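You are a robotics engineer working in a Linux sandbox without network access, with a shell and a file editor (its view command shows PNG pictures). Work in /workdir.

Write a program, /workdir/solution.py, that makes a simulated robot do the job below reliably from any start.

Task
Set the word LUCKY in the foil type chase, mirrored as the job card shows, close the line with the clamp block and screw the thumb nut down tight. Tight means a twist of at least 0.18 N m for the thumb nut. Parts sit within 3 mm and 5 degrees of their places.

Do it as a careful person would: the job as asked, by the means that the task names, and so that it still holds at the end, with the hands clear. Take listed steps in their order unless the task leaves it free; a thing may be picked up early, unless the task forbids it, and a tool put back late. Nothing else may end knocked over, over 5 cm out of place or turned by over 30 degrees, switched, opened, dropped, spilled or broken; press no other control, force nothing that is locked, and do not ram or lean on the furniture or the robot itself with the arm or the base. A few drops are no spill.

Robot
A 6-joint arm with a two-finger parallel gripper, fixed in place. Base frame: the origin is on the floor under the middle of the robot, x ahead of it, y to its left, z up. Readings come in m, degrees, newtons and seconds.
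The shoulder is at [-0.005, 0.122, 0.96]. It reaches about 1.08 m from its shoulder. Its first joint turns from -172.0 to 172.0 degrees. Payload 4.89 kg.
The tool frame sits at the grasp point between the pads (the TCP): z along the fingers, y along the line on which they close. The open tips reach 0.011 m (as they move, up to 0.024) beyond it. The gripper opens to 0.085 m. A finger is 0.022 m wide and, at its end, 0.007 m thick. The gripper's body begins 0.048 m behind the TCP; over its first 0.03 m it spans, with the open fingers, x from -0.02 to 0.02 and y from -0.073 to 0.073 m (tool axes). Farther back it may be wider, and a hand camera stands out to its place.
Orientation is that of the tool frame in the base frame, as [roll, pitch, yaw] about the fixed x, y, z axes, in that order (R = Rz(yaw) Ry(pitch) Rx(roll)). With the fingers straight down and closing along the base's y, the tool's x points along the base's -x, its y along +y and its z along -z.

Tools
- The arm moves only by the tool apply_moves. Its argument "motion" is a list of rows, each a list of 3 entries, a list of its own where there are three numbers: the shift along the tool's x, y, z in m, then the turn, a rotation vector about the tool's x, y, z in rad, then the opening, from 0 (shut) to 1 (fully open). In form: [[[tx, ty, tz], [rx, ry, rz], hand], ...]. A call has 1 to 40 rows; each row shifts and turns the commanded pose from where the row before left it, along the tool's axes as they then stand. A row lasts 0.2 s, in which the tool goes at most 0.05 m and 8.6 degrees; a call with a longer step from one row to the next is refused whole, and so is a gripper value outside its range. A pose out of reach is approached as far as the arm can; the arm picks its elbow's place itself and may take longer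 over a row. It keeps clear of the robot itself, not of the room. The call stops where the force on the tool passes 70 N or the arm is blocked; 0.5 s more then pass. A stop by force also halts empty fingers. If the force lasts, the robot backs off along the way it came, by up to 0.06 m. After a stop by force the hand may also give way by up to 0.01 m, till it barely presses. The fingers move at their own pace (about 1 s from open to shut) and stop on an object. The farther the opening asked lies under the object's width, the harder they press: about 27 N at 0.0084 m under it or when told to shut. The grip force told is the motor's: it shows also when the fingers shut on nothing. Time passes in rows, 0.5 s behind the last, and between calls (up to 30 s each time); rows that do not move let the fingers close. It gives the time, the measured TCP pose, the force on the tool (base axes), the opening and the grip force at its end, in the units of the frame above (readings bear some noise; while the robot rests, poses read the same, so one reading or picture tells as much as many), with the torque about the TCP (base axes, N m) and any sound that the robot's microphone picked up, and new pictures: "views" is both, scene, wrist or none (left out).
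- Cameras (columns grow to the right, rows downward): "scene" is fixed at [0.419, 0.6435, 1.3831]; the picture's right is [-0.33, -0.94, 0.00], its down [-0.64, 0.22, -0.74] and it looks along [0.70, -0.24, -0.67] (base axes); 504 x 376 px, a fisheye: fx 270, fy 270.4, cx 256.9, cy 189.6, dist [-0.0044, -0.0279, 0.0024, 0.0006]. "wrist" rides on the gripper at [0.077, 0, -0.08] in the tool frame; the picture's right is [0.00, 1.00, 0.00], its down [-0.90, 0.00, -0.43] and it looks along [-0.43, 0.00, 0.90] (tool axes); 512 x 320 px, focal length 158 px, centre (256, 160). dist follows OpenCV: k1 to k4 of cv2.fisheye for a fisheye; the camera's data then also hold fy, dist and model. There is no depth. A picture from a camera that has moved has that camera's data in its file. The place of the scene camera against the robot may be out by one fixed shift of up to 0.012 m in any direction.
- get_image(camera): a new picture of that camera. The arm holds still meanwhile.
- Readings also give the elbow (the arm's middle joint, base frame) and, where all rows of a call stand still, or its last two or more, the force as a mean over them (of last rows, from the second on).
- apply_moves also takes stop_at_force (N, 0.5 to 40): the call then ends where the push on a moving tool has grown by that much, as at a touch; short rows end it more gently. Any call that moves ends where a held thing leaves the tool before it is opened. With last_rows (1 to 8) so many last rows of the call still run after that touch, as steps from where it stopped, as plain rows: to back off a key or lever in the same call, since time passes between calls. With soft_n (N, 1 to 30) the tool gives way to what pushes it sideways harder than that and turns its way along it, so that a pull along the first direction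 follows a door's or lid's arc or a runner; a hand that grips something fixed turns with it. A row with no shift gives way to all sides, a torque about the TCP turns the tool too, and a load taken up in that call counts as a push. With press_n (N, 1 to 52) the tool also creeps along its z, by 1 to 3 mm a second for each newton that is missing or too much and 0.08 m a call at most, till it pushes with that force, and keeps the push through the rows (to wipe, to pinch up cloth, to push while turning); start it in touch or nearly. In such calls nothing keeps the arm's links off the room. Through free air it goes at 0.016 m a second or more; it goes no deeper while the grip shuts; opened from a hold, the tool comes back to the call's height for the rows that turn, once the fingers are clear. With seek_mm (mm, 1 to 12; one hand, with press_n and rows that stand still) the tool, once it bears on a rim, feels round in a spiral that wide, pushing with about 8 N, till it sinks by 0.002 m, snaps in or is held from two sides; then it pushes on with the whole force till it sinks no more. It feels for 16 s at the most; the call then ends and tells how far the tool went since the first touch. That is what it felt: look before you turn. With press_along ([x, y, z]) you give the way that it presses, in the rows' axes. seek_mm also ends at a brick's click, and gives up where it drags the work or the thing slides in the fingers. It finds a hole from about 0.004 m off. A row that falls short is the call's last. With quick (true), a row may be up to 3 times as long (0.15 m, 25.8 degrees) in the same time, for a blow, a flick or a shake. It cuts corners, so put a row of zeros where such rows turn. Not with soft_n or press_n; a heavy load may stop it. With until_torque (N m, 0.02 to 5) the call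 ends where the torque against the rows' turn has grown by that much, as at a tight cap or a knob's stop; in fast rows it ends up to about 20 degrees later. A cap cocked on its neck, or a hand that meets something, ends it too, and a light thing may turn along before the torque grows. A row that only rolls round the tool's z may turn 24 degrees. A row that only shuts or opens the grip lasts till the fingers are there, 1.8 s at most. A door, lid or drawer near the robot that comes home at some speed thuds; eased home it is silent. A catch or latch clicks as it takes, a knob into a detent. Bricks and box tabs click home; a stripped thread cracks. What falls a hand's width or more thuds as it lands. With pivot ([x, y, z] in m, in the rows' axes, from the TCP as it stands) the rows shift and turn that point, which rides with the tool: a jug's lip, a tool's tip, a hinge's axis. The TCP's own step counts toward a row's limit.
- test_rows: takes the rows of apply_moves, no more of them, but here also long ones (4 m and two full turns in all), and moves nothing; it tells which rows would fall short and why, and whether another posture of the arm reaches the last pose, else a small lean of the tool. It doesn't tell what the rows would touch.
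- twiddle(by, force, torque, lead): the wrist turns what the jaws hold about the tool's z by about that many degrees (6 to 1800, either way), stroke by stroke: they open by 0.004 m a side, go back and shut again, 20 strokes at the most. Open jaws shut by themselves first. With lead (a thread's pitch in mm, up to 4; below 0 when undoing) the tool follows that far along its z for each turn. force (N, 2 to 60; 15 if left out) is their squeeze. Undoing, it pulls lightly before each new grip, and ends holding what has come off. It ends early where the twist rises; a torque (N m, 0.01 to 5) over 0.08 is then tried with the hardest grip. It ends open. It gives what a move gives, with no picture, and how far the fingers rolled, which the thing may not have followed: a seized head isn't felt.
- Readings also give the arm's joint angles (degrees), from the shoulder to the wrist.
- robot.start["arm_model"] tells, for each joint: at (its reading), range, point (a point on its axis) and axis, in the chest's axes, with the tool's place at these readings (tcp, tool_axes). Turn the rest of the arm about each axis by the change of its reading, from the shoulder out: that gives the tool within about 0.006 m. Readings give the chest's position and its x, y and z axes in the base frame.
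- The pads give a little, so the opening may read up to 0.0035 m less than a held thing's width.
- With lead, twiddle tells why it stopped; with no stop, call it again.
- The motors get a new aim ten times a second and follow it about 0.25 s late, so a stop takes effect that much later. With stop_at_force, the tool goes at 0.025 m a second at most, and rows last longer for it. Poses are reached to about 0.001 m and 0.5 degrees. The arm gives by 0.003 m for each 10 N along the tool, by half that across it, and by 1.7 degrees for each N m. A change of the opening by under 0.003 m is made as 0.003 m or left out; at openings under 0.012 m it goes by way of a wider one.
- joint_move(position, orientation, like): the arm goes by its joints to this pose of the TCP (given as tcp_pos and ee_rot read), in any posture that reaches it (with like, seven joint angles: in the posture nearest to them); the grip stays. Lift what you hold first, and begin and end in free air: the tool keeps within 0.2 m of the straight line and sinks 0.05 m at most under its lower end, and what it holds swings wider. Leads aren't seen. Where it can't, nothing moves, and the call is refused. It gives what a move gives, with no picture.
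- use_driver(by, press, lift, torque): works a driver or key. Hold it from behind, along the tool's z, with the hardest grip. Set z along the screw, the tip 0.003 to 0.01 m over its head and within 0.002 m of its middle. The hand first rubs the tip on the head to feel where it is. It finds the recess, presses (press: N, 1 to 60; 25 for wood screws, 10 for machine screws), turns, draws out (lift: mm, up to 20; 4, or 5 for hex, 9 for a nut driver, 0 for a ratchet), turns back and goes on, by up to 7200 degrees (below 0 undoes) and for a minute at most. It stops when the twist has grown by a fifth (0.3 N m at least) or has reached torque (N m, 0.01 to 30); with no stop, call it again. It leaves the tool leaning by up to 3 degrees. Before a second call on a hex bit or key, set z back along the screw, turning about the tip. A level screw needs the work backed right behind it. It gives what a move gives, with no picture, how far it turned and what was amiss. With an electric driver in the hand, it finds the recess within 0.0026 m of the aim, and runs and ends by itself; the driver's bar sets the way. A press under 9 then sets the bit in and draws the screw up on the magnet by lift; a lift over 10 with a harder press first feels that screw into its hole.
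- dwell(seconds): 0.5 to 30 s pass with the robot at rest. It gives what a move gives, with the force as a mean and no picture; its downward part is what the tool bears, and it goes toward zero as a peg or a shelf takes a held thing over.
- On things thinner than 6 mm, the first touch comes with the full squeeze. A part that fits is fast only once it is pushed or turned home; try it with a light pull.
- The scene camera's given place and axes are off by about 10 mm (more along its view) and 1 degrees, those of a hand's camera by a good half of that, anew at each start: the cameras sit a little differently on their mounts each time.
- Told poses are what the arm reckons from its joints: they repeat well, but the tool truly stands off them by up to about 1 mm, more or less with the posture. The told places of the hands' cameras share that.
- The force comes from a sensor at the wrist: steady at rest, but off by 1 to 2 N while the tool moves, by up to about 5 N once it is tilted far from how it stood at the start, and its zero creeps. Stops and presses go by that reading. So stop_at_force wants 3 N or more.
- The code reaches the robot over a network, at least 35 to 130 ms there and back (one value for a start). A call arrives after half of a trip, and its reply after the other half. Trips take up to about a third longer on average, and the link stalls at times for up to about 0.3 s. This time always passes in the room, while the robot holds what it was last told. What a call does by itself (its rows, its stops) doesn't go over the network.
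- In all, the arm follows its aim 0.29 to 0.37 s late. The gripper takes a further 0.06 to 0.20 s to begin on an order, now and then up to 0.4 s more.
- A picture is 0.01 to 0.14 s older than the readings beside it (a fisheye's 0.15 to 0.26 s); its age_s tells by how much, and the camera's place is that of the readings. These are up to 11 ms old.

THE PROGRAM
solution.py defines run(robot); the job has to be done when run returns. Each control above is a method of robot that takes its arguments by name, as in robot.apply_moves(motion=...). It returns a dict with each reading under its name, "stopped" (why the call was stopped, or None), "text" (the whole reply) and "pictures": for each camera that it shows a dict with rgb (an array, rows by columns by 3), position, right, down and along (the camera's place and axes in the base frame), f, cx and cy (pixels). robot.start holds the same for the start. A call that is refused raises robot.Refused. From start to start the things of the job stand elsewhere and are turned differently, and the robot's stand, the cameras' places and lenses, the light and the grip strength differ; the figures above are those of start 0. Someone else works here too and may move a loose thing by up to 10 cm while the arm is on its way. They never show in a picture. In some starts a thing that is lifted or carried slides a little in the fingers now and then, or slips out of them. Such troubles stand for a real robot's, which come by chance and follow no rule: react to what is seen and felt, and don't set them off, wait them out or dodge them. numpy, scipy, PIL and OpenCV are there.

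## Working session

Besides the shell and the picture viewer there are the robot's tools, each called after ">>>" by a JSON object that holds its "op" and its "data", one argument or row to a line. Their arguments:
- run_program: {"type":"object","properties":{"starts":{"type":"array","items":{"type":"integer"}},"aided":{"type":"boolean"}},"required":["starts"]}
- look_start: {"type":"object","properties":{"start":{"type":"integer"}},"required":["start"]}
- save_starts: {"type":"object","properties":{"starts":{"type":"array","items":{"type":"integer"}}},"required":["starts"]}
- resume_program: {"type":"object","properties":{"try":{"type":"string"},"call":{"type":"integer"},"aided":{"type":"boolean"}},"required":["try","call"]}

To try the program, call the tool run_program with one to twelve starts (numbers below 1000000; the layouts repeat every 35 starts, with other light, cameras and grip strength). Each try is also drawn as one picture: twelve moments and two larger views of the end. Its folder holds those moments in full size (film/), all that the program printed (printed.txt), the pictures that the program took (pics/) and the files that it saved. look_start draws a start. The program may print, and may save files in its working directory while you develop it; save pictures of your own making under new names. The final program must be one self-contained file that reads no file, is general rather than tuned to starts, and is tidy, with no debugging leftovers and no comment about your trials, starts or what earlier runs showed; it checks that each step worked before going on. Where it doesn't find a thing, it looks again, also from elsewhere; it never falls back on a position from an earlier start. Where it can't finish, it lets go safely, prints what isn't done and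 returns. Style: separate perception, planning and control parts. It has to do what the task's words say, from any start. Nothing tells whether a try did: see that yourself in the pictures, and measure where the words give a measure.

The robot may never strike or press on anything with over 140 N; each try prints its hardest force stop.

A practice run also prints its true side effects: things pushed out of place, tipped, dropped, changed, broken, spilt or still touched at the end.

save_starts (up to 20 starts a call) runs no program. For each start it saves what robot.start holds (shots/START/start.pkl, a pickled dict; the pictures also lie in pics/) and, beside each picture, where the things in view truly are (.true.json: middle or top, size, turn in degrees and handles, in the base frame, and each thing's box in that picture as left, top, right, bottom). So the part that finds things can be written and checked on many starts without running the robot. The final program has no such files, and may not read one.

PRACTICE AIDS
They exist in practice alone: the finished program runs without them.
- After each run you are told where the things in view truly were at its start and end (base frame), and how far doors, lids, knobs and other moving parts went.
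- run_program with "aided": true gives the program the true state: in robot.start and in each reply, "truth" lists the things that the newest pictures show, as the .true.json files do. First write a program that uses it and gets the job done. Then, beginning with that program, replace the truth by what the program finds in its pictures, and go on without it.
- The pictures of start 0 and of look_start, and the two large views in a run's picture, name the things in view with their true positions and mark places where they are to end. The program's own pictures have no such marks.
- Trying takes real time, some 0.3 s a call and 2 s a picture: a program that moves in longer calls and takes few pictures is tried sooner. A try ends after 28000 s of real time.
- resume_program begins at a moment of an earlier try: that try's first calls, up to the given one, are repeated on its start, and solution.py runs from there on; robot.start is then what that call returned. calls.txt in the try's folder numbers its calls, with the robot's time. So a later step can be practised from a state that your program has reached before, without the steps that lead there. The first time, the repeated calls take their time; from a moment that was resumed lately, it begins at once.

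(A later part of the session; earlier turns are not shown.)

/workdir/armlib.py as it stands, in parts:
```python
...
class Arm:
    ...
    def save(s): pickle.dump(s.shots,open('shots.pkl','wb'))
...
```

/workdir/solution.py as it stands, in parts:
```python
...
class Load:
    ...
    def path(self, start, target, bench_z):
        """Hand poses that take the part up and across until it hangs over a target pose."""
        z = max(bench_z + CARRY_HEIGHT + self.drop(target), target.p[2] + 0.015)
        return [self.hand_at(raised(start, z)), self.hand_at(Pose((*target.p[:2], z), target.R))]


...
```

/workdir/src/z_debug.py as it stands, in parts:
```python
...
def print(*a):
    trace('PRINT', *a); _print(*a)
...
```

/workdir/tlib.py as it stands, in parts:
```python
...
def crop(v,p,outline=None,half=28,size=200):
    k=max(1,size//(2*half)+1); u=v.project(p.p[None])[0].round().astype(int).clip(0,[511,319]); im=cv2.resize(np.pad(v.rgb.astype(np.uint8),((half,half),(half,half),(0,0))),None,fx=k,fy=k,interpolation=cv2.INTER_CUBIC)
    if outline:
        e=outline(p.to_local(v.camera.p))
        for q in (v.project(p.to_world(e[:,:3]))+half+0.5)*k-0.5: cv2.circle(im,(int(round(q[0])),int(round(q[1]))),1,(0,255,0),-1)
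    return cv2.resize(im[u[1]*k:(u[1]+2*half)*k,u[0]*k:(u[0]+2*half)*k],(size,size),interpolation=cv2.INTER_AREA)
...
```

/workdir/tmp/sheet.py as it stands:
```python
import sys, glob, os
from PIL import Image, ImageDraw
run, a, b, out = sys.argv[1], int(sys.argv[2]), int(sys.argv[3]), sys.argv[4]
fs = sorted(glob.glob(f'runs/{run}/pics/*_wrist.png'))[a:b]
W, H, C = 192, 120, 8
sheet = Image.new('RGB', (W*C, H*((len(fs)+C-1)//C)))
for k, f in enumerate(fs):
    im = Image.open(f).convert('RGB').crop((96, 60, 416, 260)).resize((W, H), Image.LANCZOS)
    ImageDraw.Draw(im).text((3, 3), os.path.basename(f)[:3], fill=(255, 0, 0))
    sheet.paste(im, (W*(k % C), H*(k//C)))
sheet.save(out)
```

View /workdir/tmp/s4046.png

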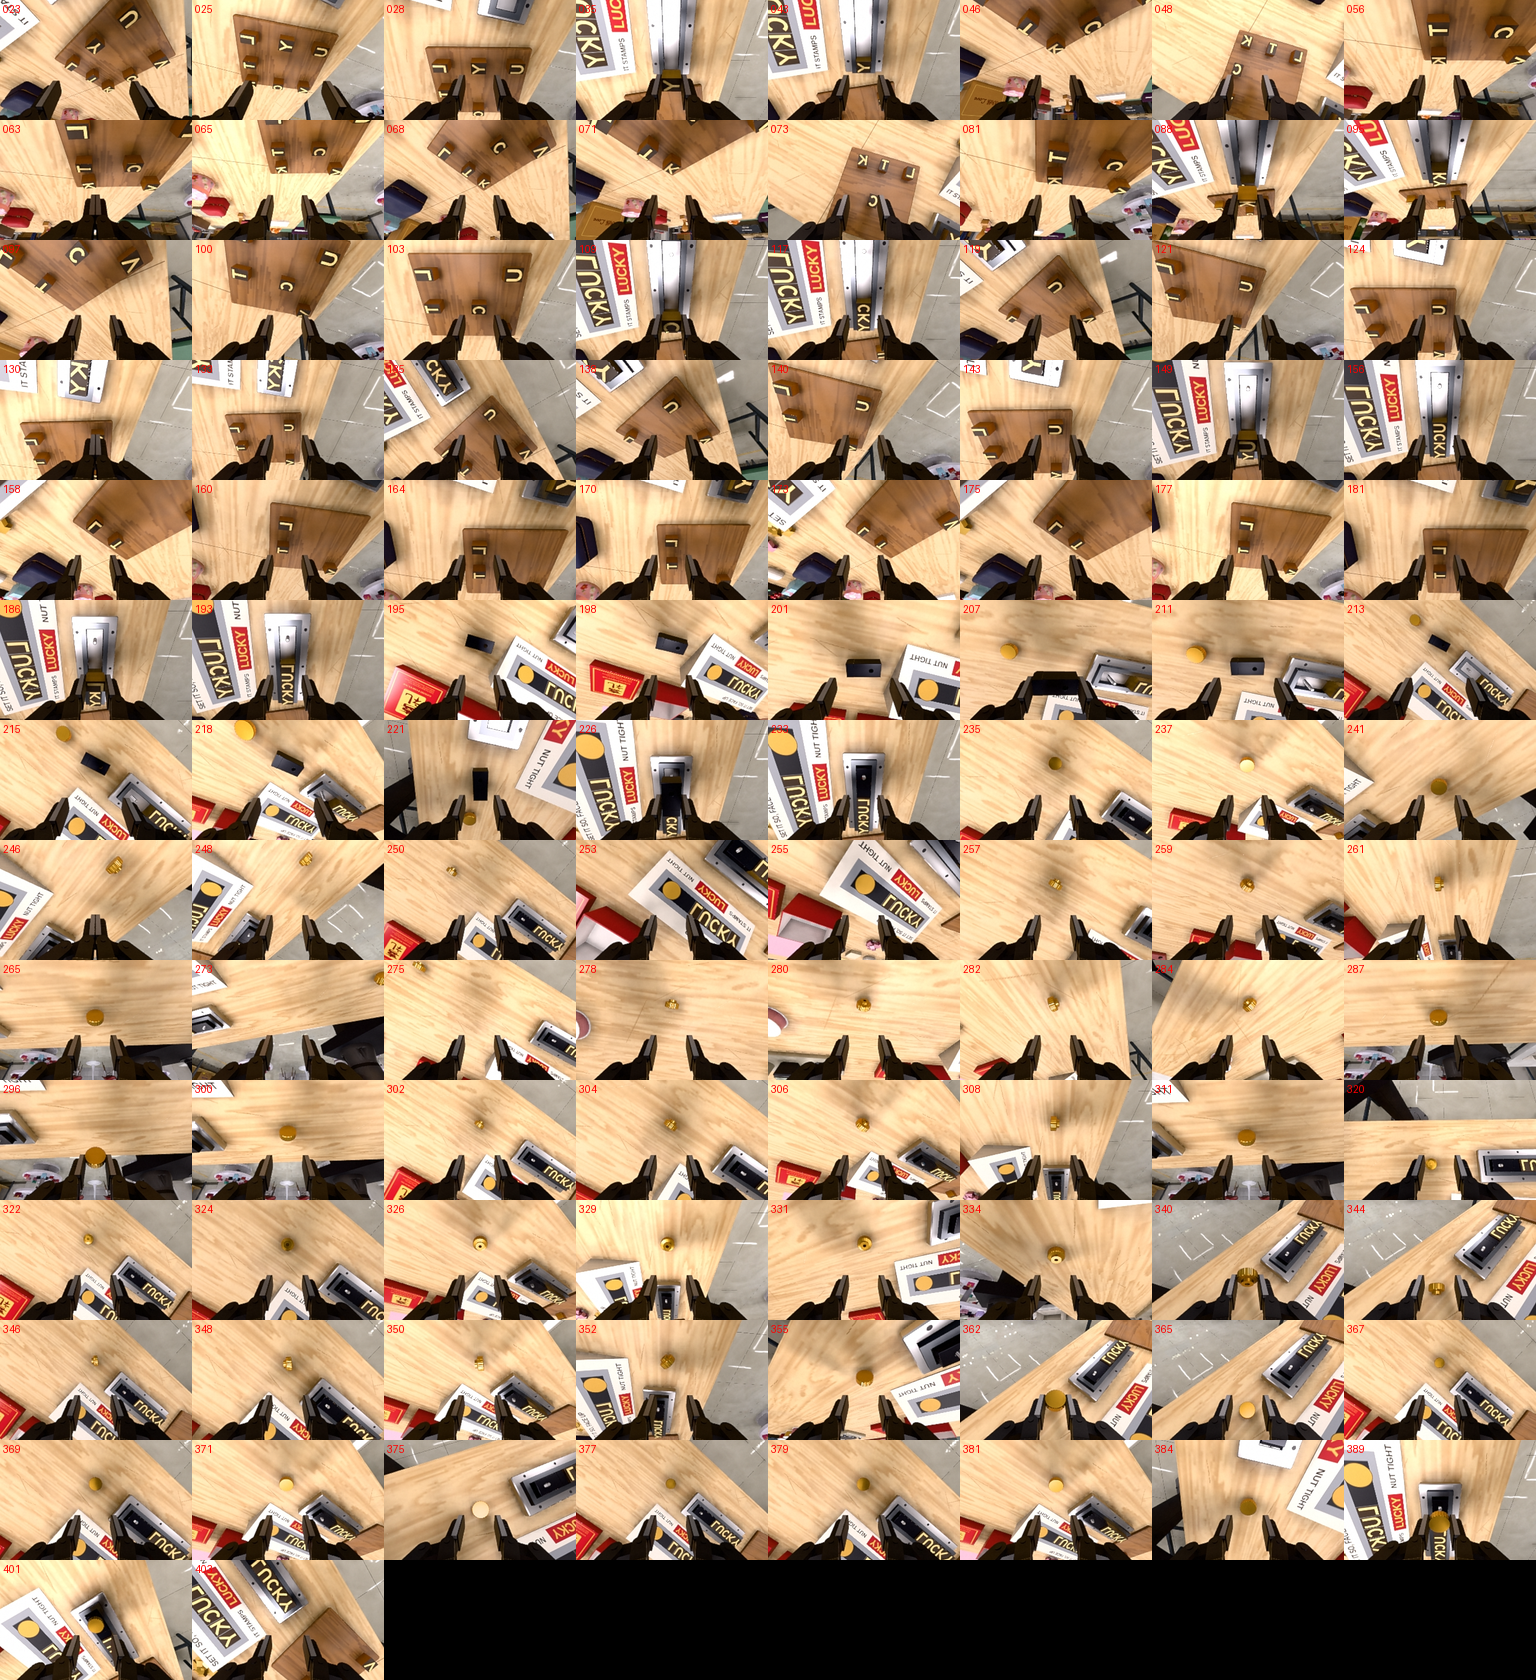

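View /workdir/tmp/s4040.png

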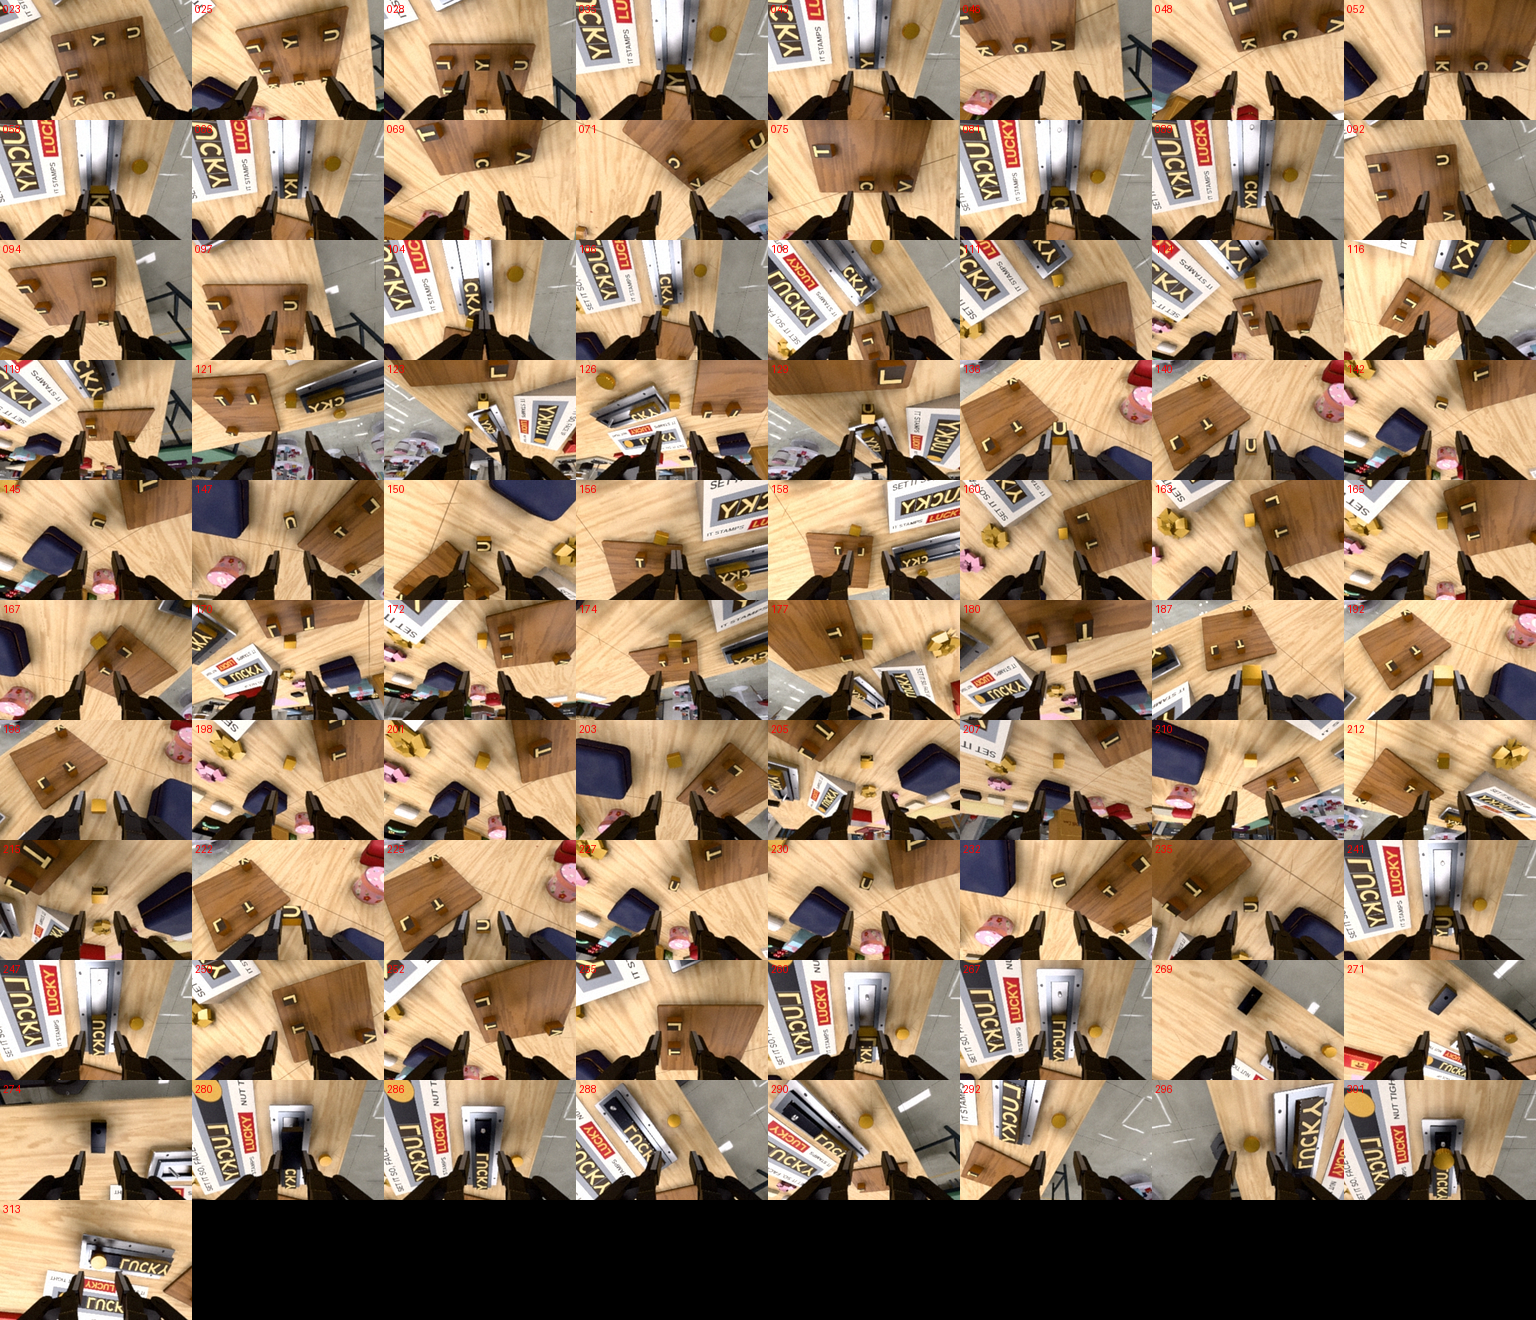

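View /workdir/tmp/s4047.png

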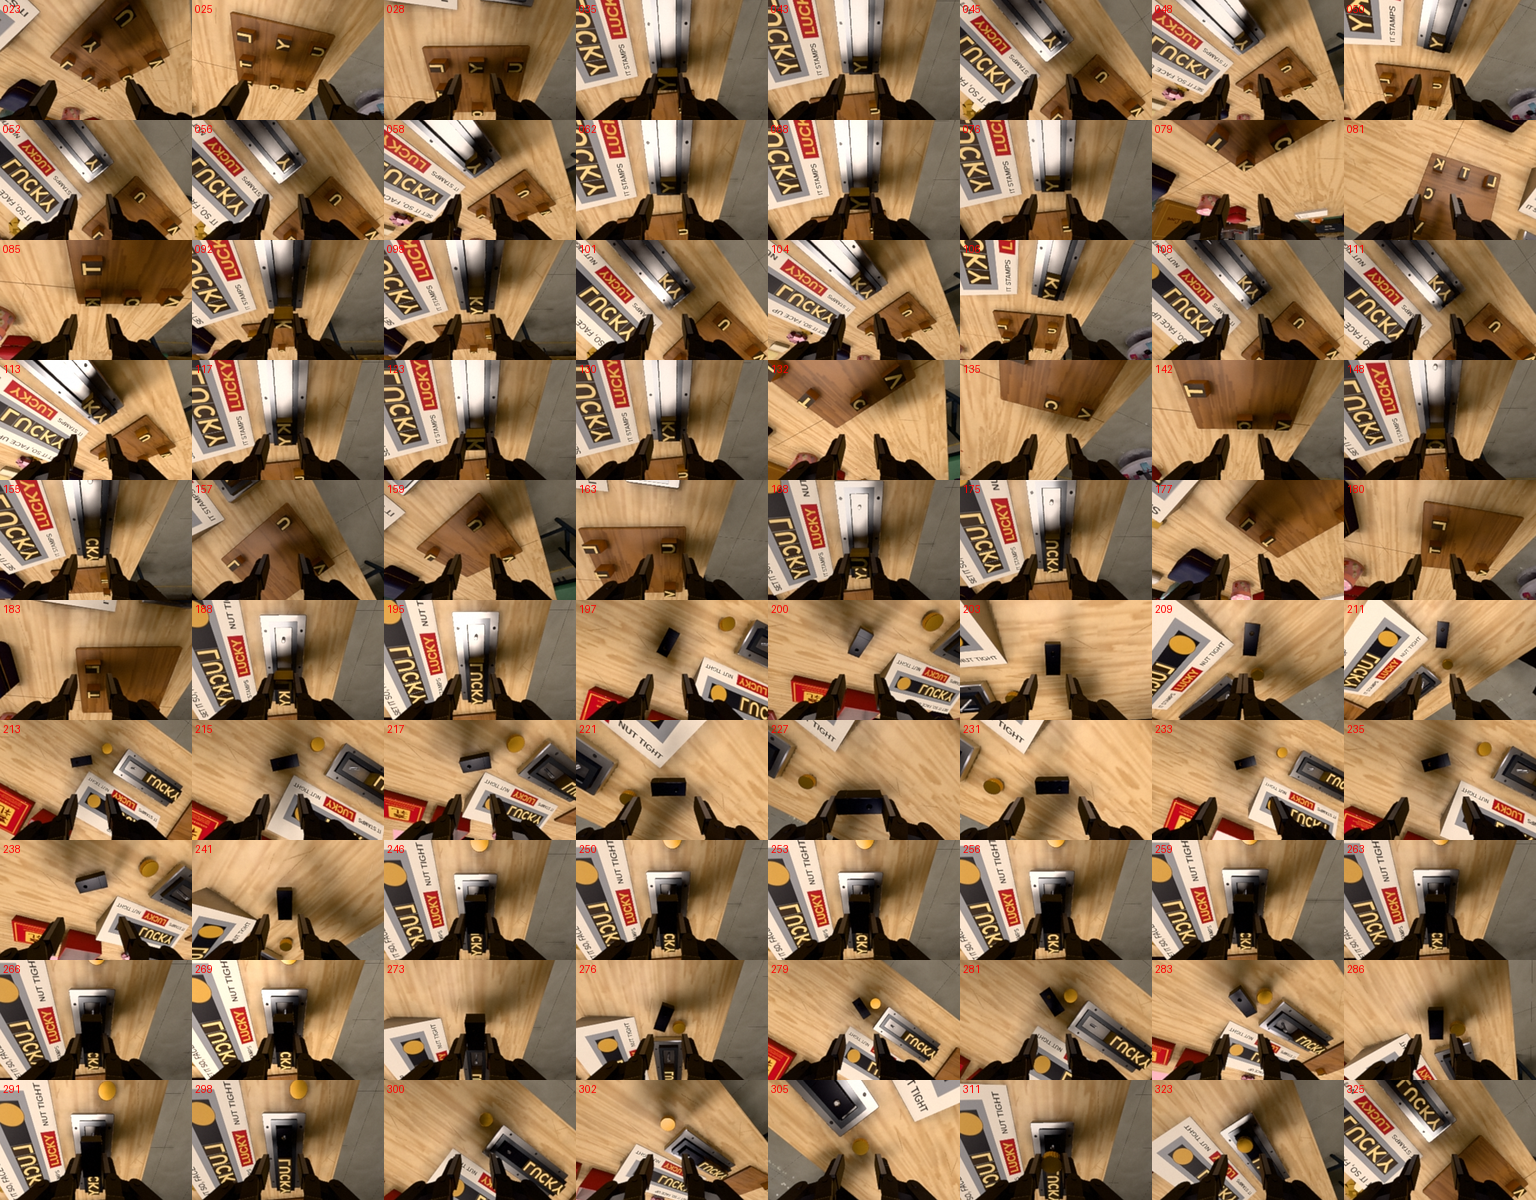

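```bash
cd /workdir && cat > tmp/shut.py <<'EOF'
import sys, glob, os, numpy as np
from PIL import Image, ImageDraw
hits=[]
for d in sorted(glob.glob(f'runs/{sys.argv[1]}_start*')):
    for f in sorted(glob.glob(d+'/pics/*_wrist.png'))[1:]:
        a=np.asarray(Image.open(f).convert('RGB')).astype(float)
        if np.percentile(a[238:256,244:268].max(2),75)<75 and a[200:215,225:236].mean()>25: hits.append((d[-4:],f))
W,H,C=160,110,9
sheet=Image.new('RGB',(W*C,H*((len(hits)+C-1)//C)))
for k,(s,f) in enumerate(hits):
    im=Image.open(f).convert('RGB').crop((160,130,352,262)).resize((W,H))
    ImageDraw.Draw(im).text((3,3),s+' '+os.path.basename(f)[:3],fill=(255,0,0)); sheet.paste(im,(W*(k%C),H*(k//C)))
sheet.save('tmp/shut.png'); print(len(hits))
EOF
python tmp/shut.py 038; cmp solution.py runs/038_start4048/solution.py && echo "solution.py is the tested file"; rm -rf src_v6; cp -r src src_v6
```

```text
13
solution.py is the tested file
```

View /workdir/tmp/shut.png

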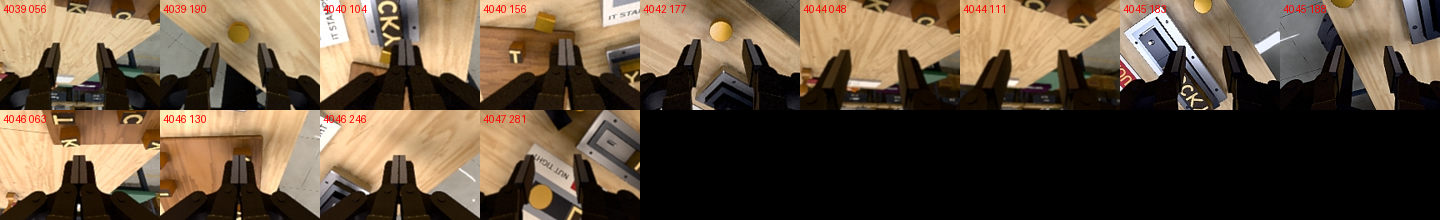

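```bash
cd /workdir && sed -i 's/W, H, C = 192, 120, 8/W, H, C = 128, 80, 12/' tmp/sheet.py && for s in 4039 4043 4044 4045 4048 4041 4042; do python tmp/sheet.py 038_start$s 9 200 tmp/s$s.png; done; python - <<'EOF'
from PIL import Image
for name,ss in (('a',(4039,4043,4044,4045)),('b',(4048,4041,4042))):
    ims=[Image.open(f'/workdir/tmp/s{s}.png') for s in ss]
    out=Image.new('RGB',(ims[0].width,sum(i.height+8 for i in ims)),(0,0,255)); y=0
    for i in ims: out.paste(i,(0,y)); y+=i.height+8
    out.save(f'/workdir/tmp/mid_{name}.png')
EOF
```

```text
(no output)
```

View /workdir/tmp/mid_a.png

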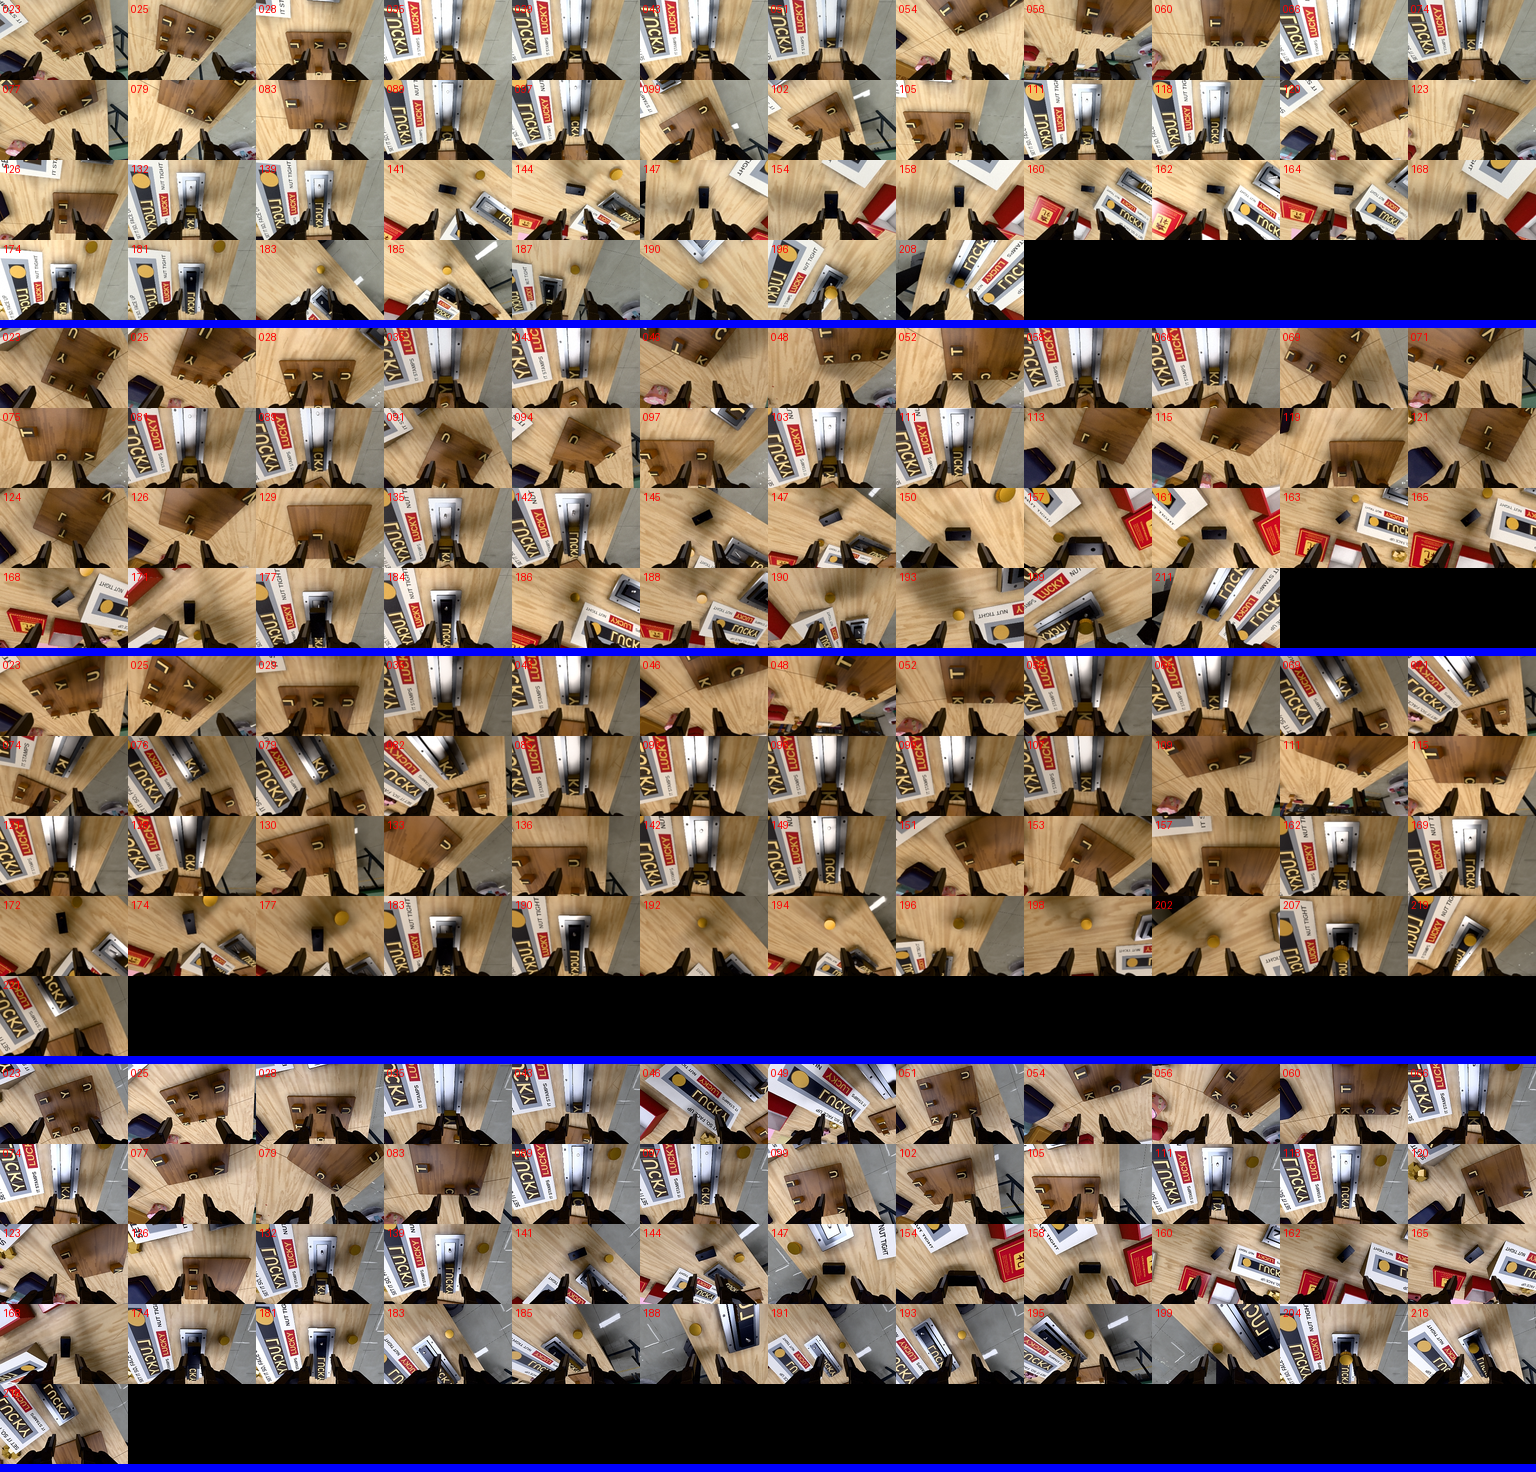

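View /workdir/tmp/mid_b.png

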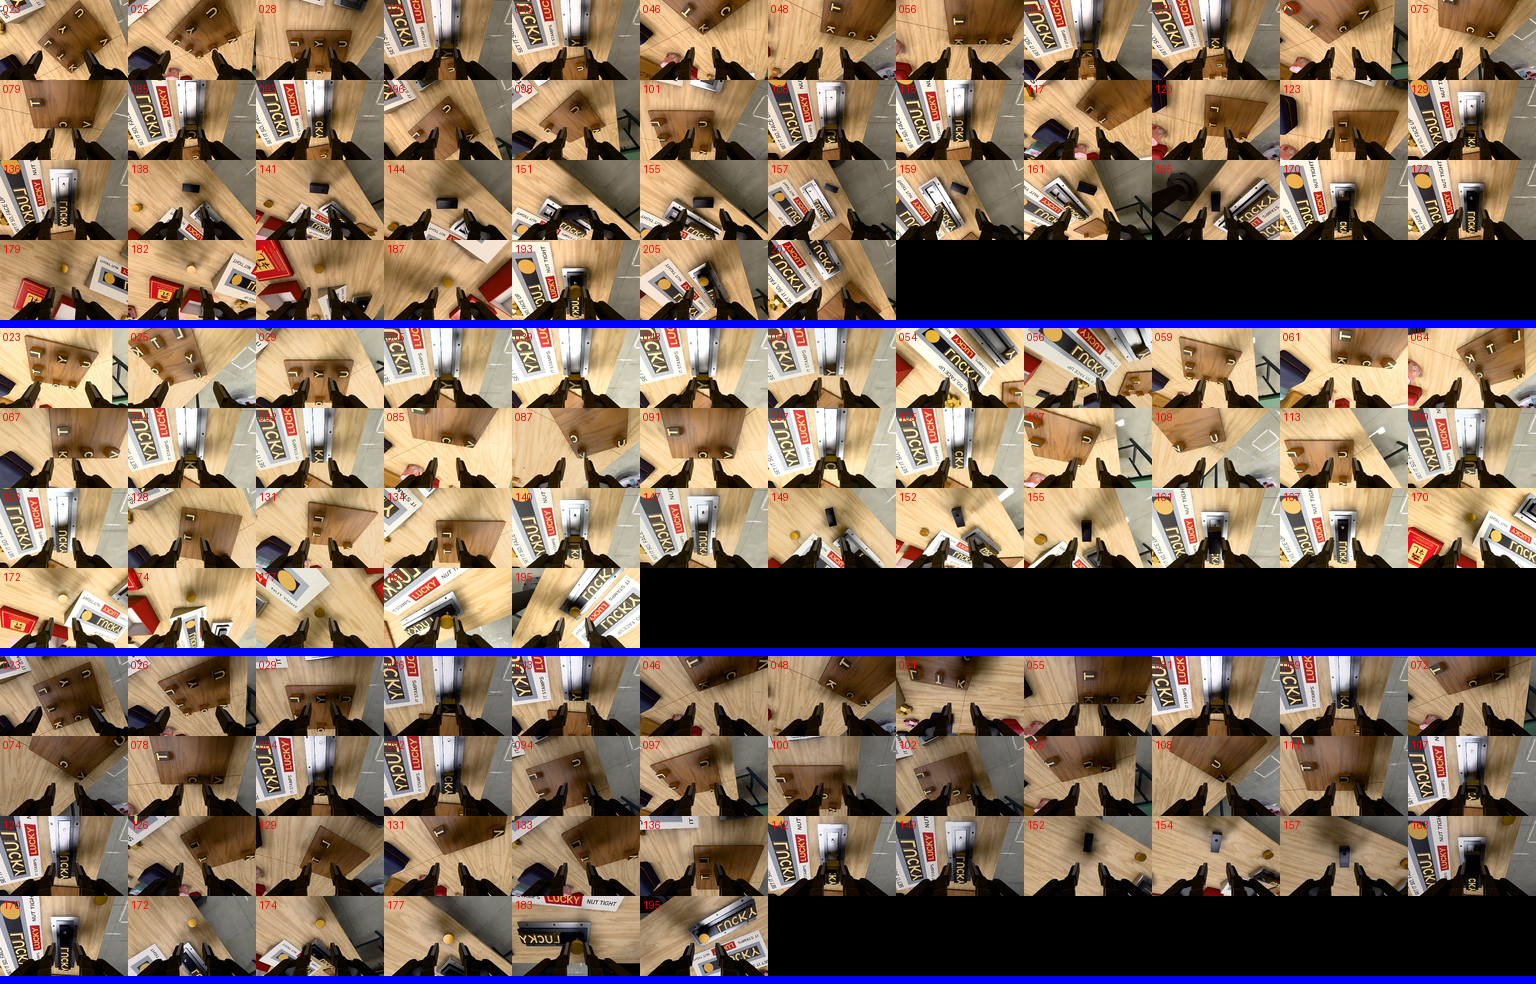

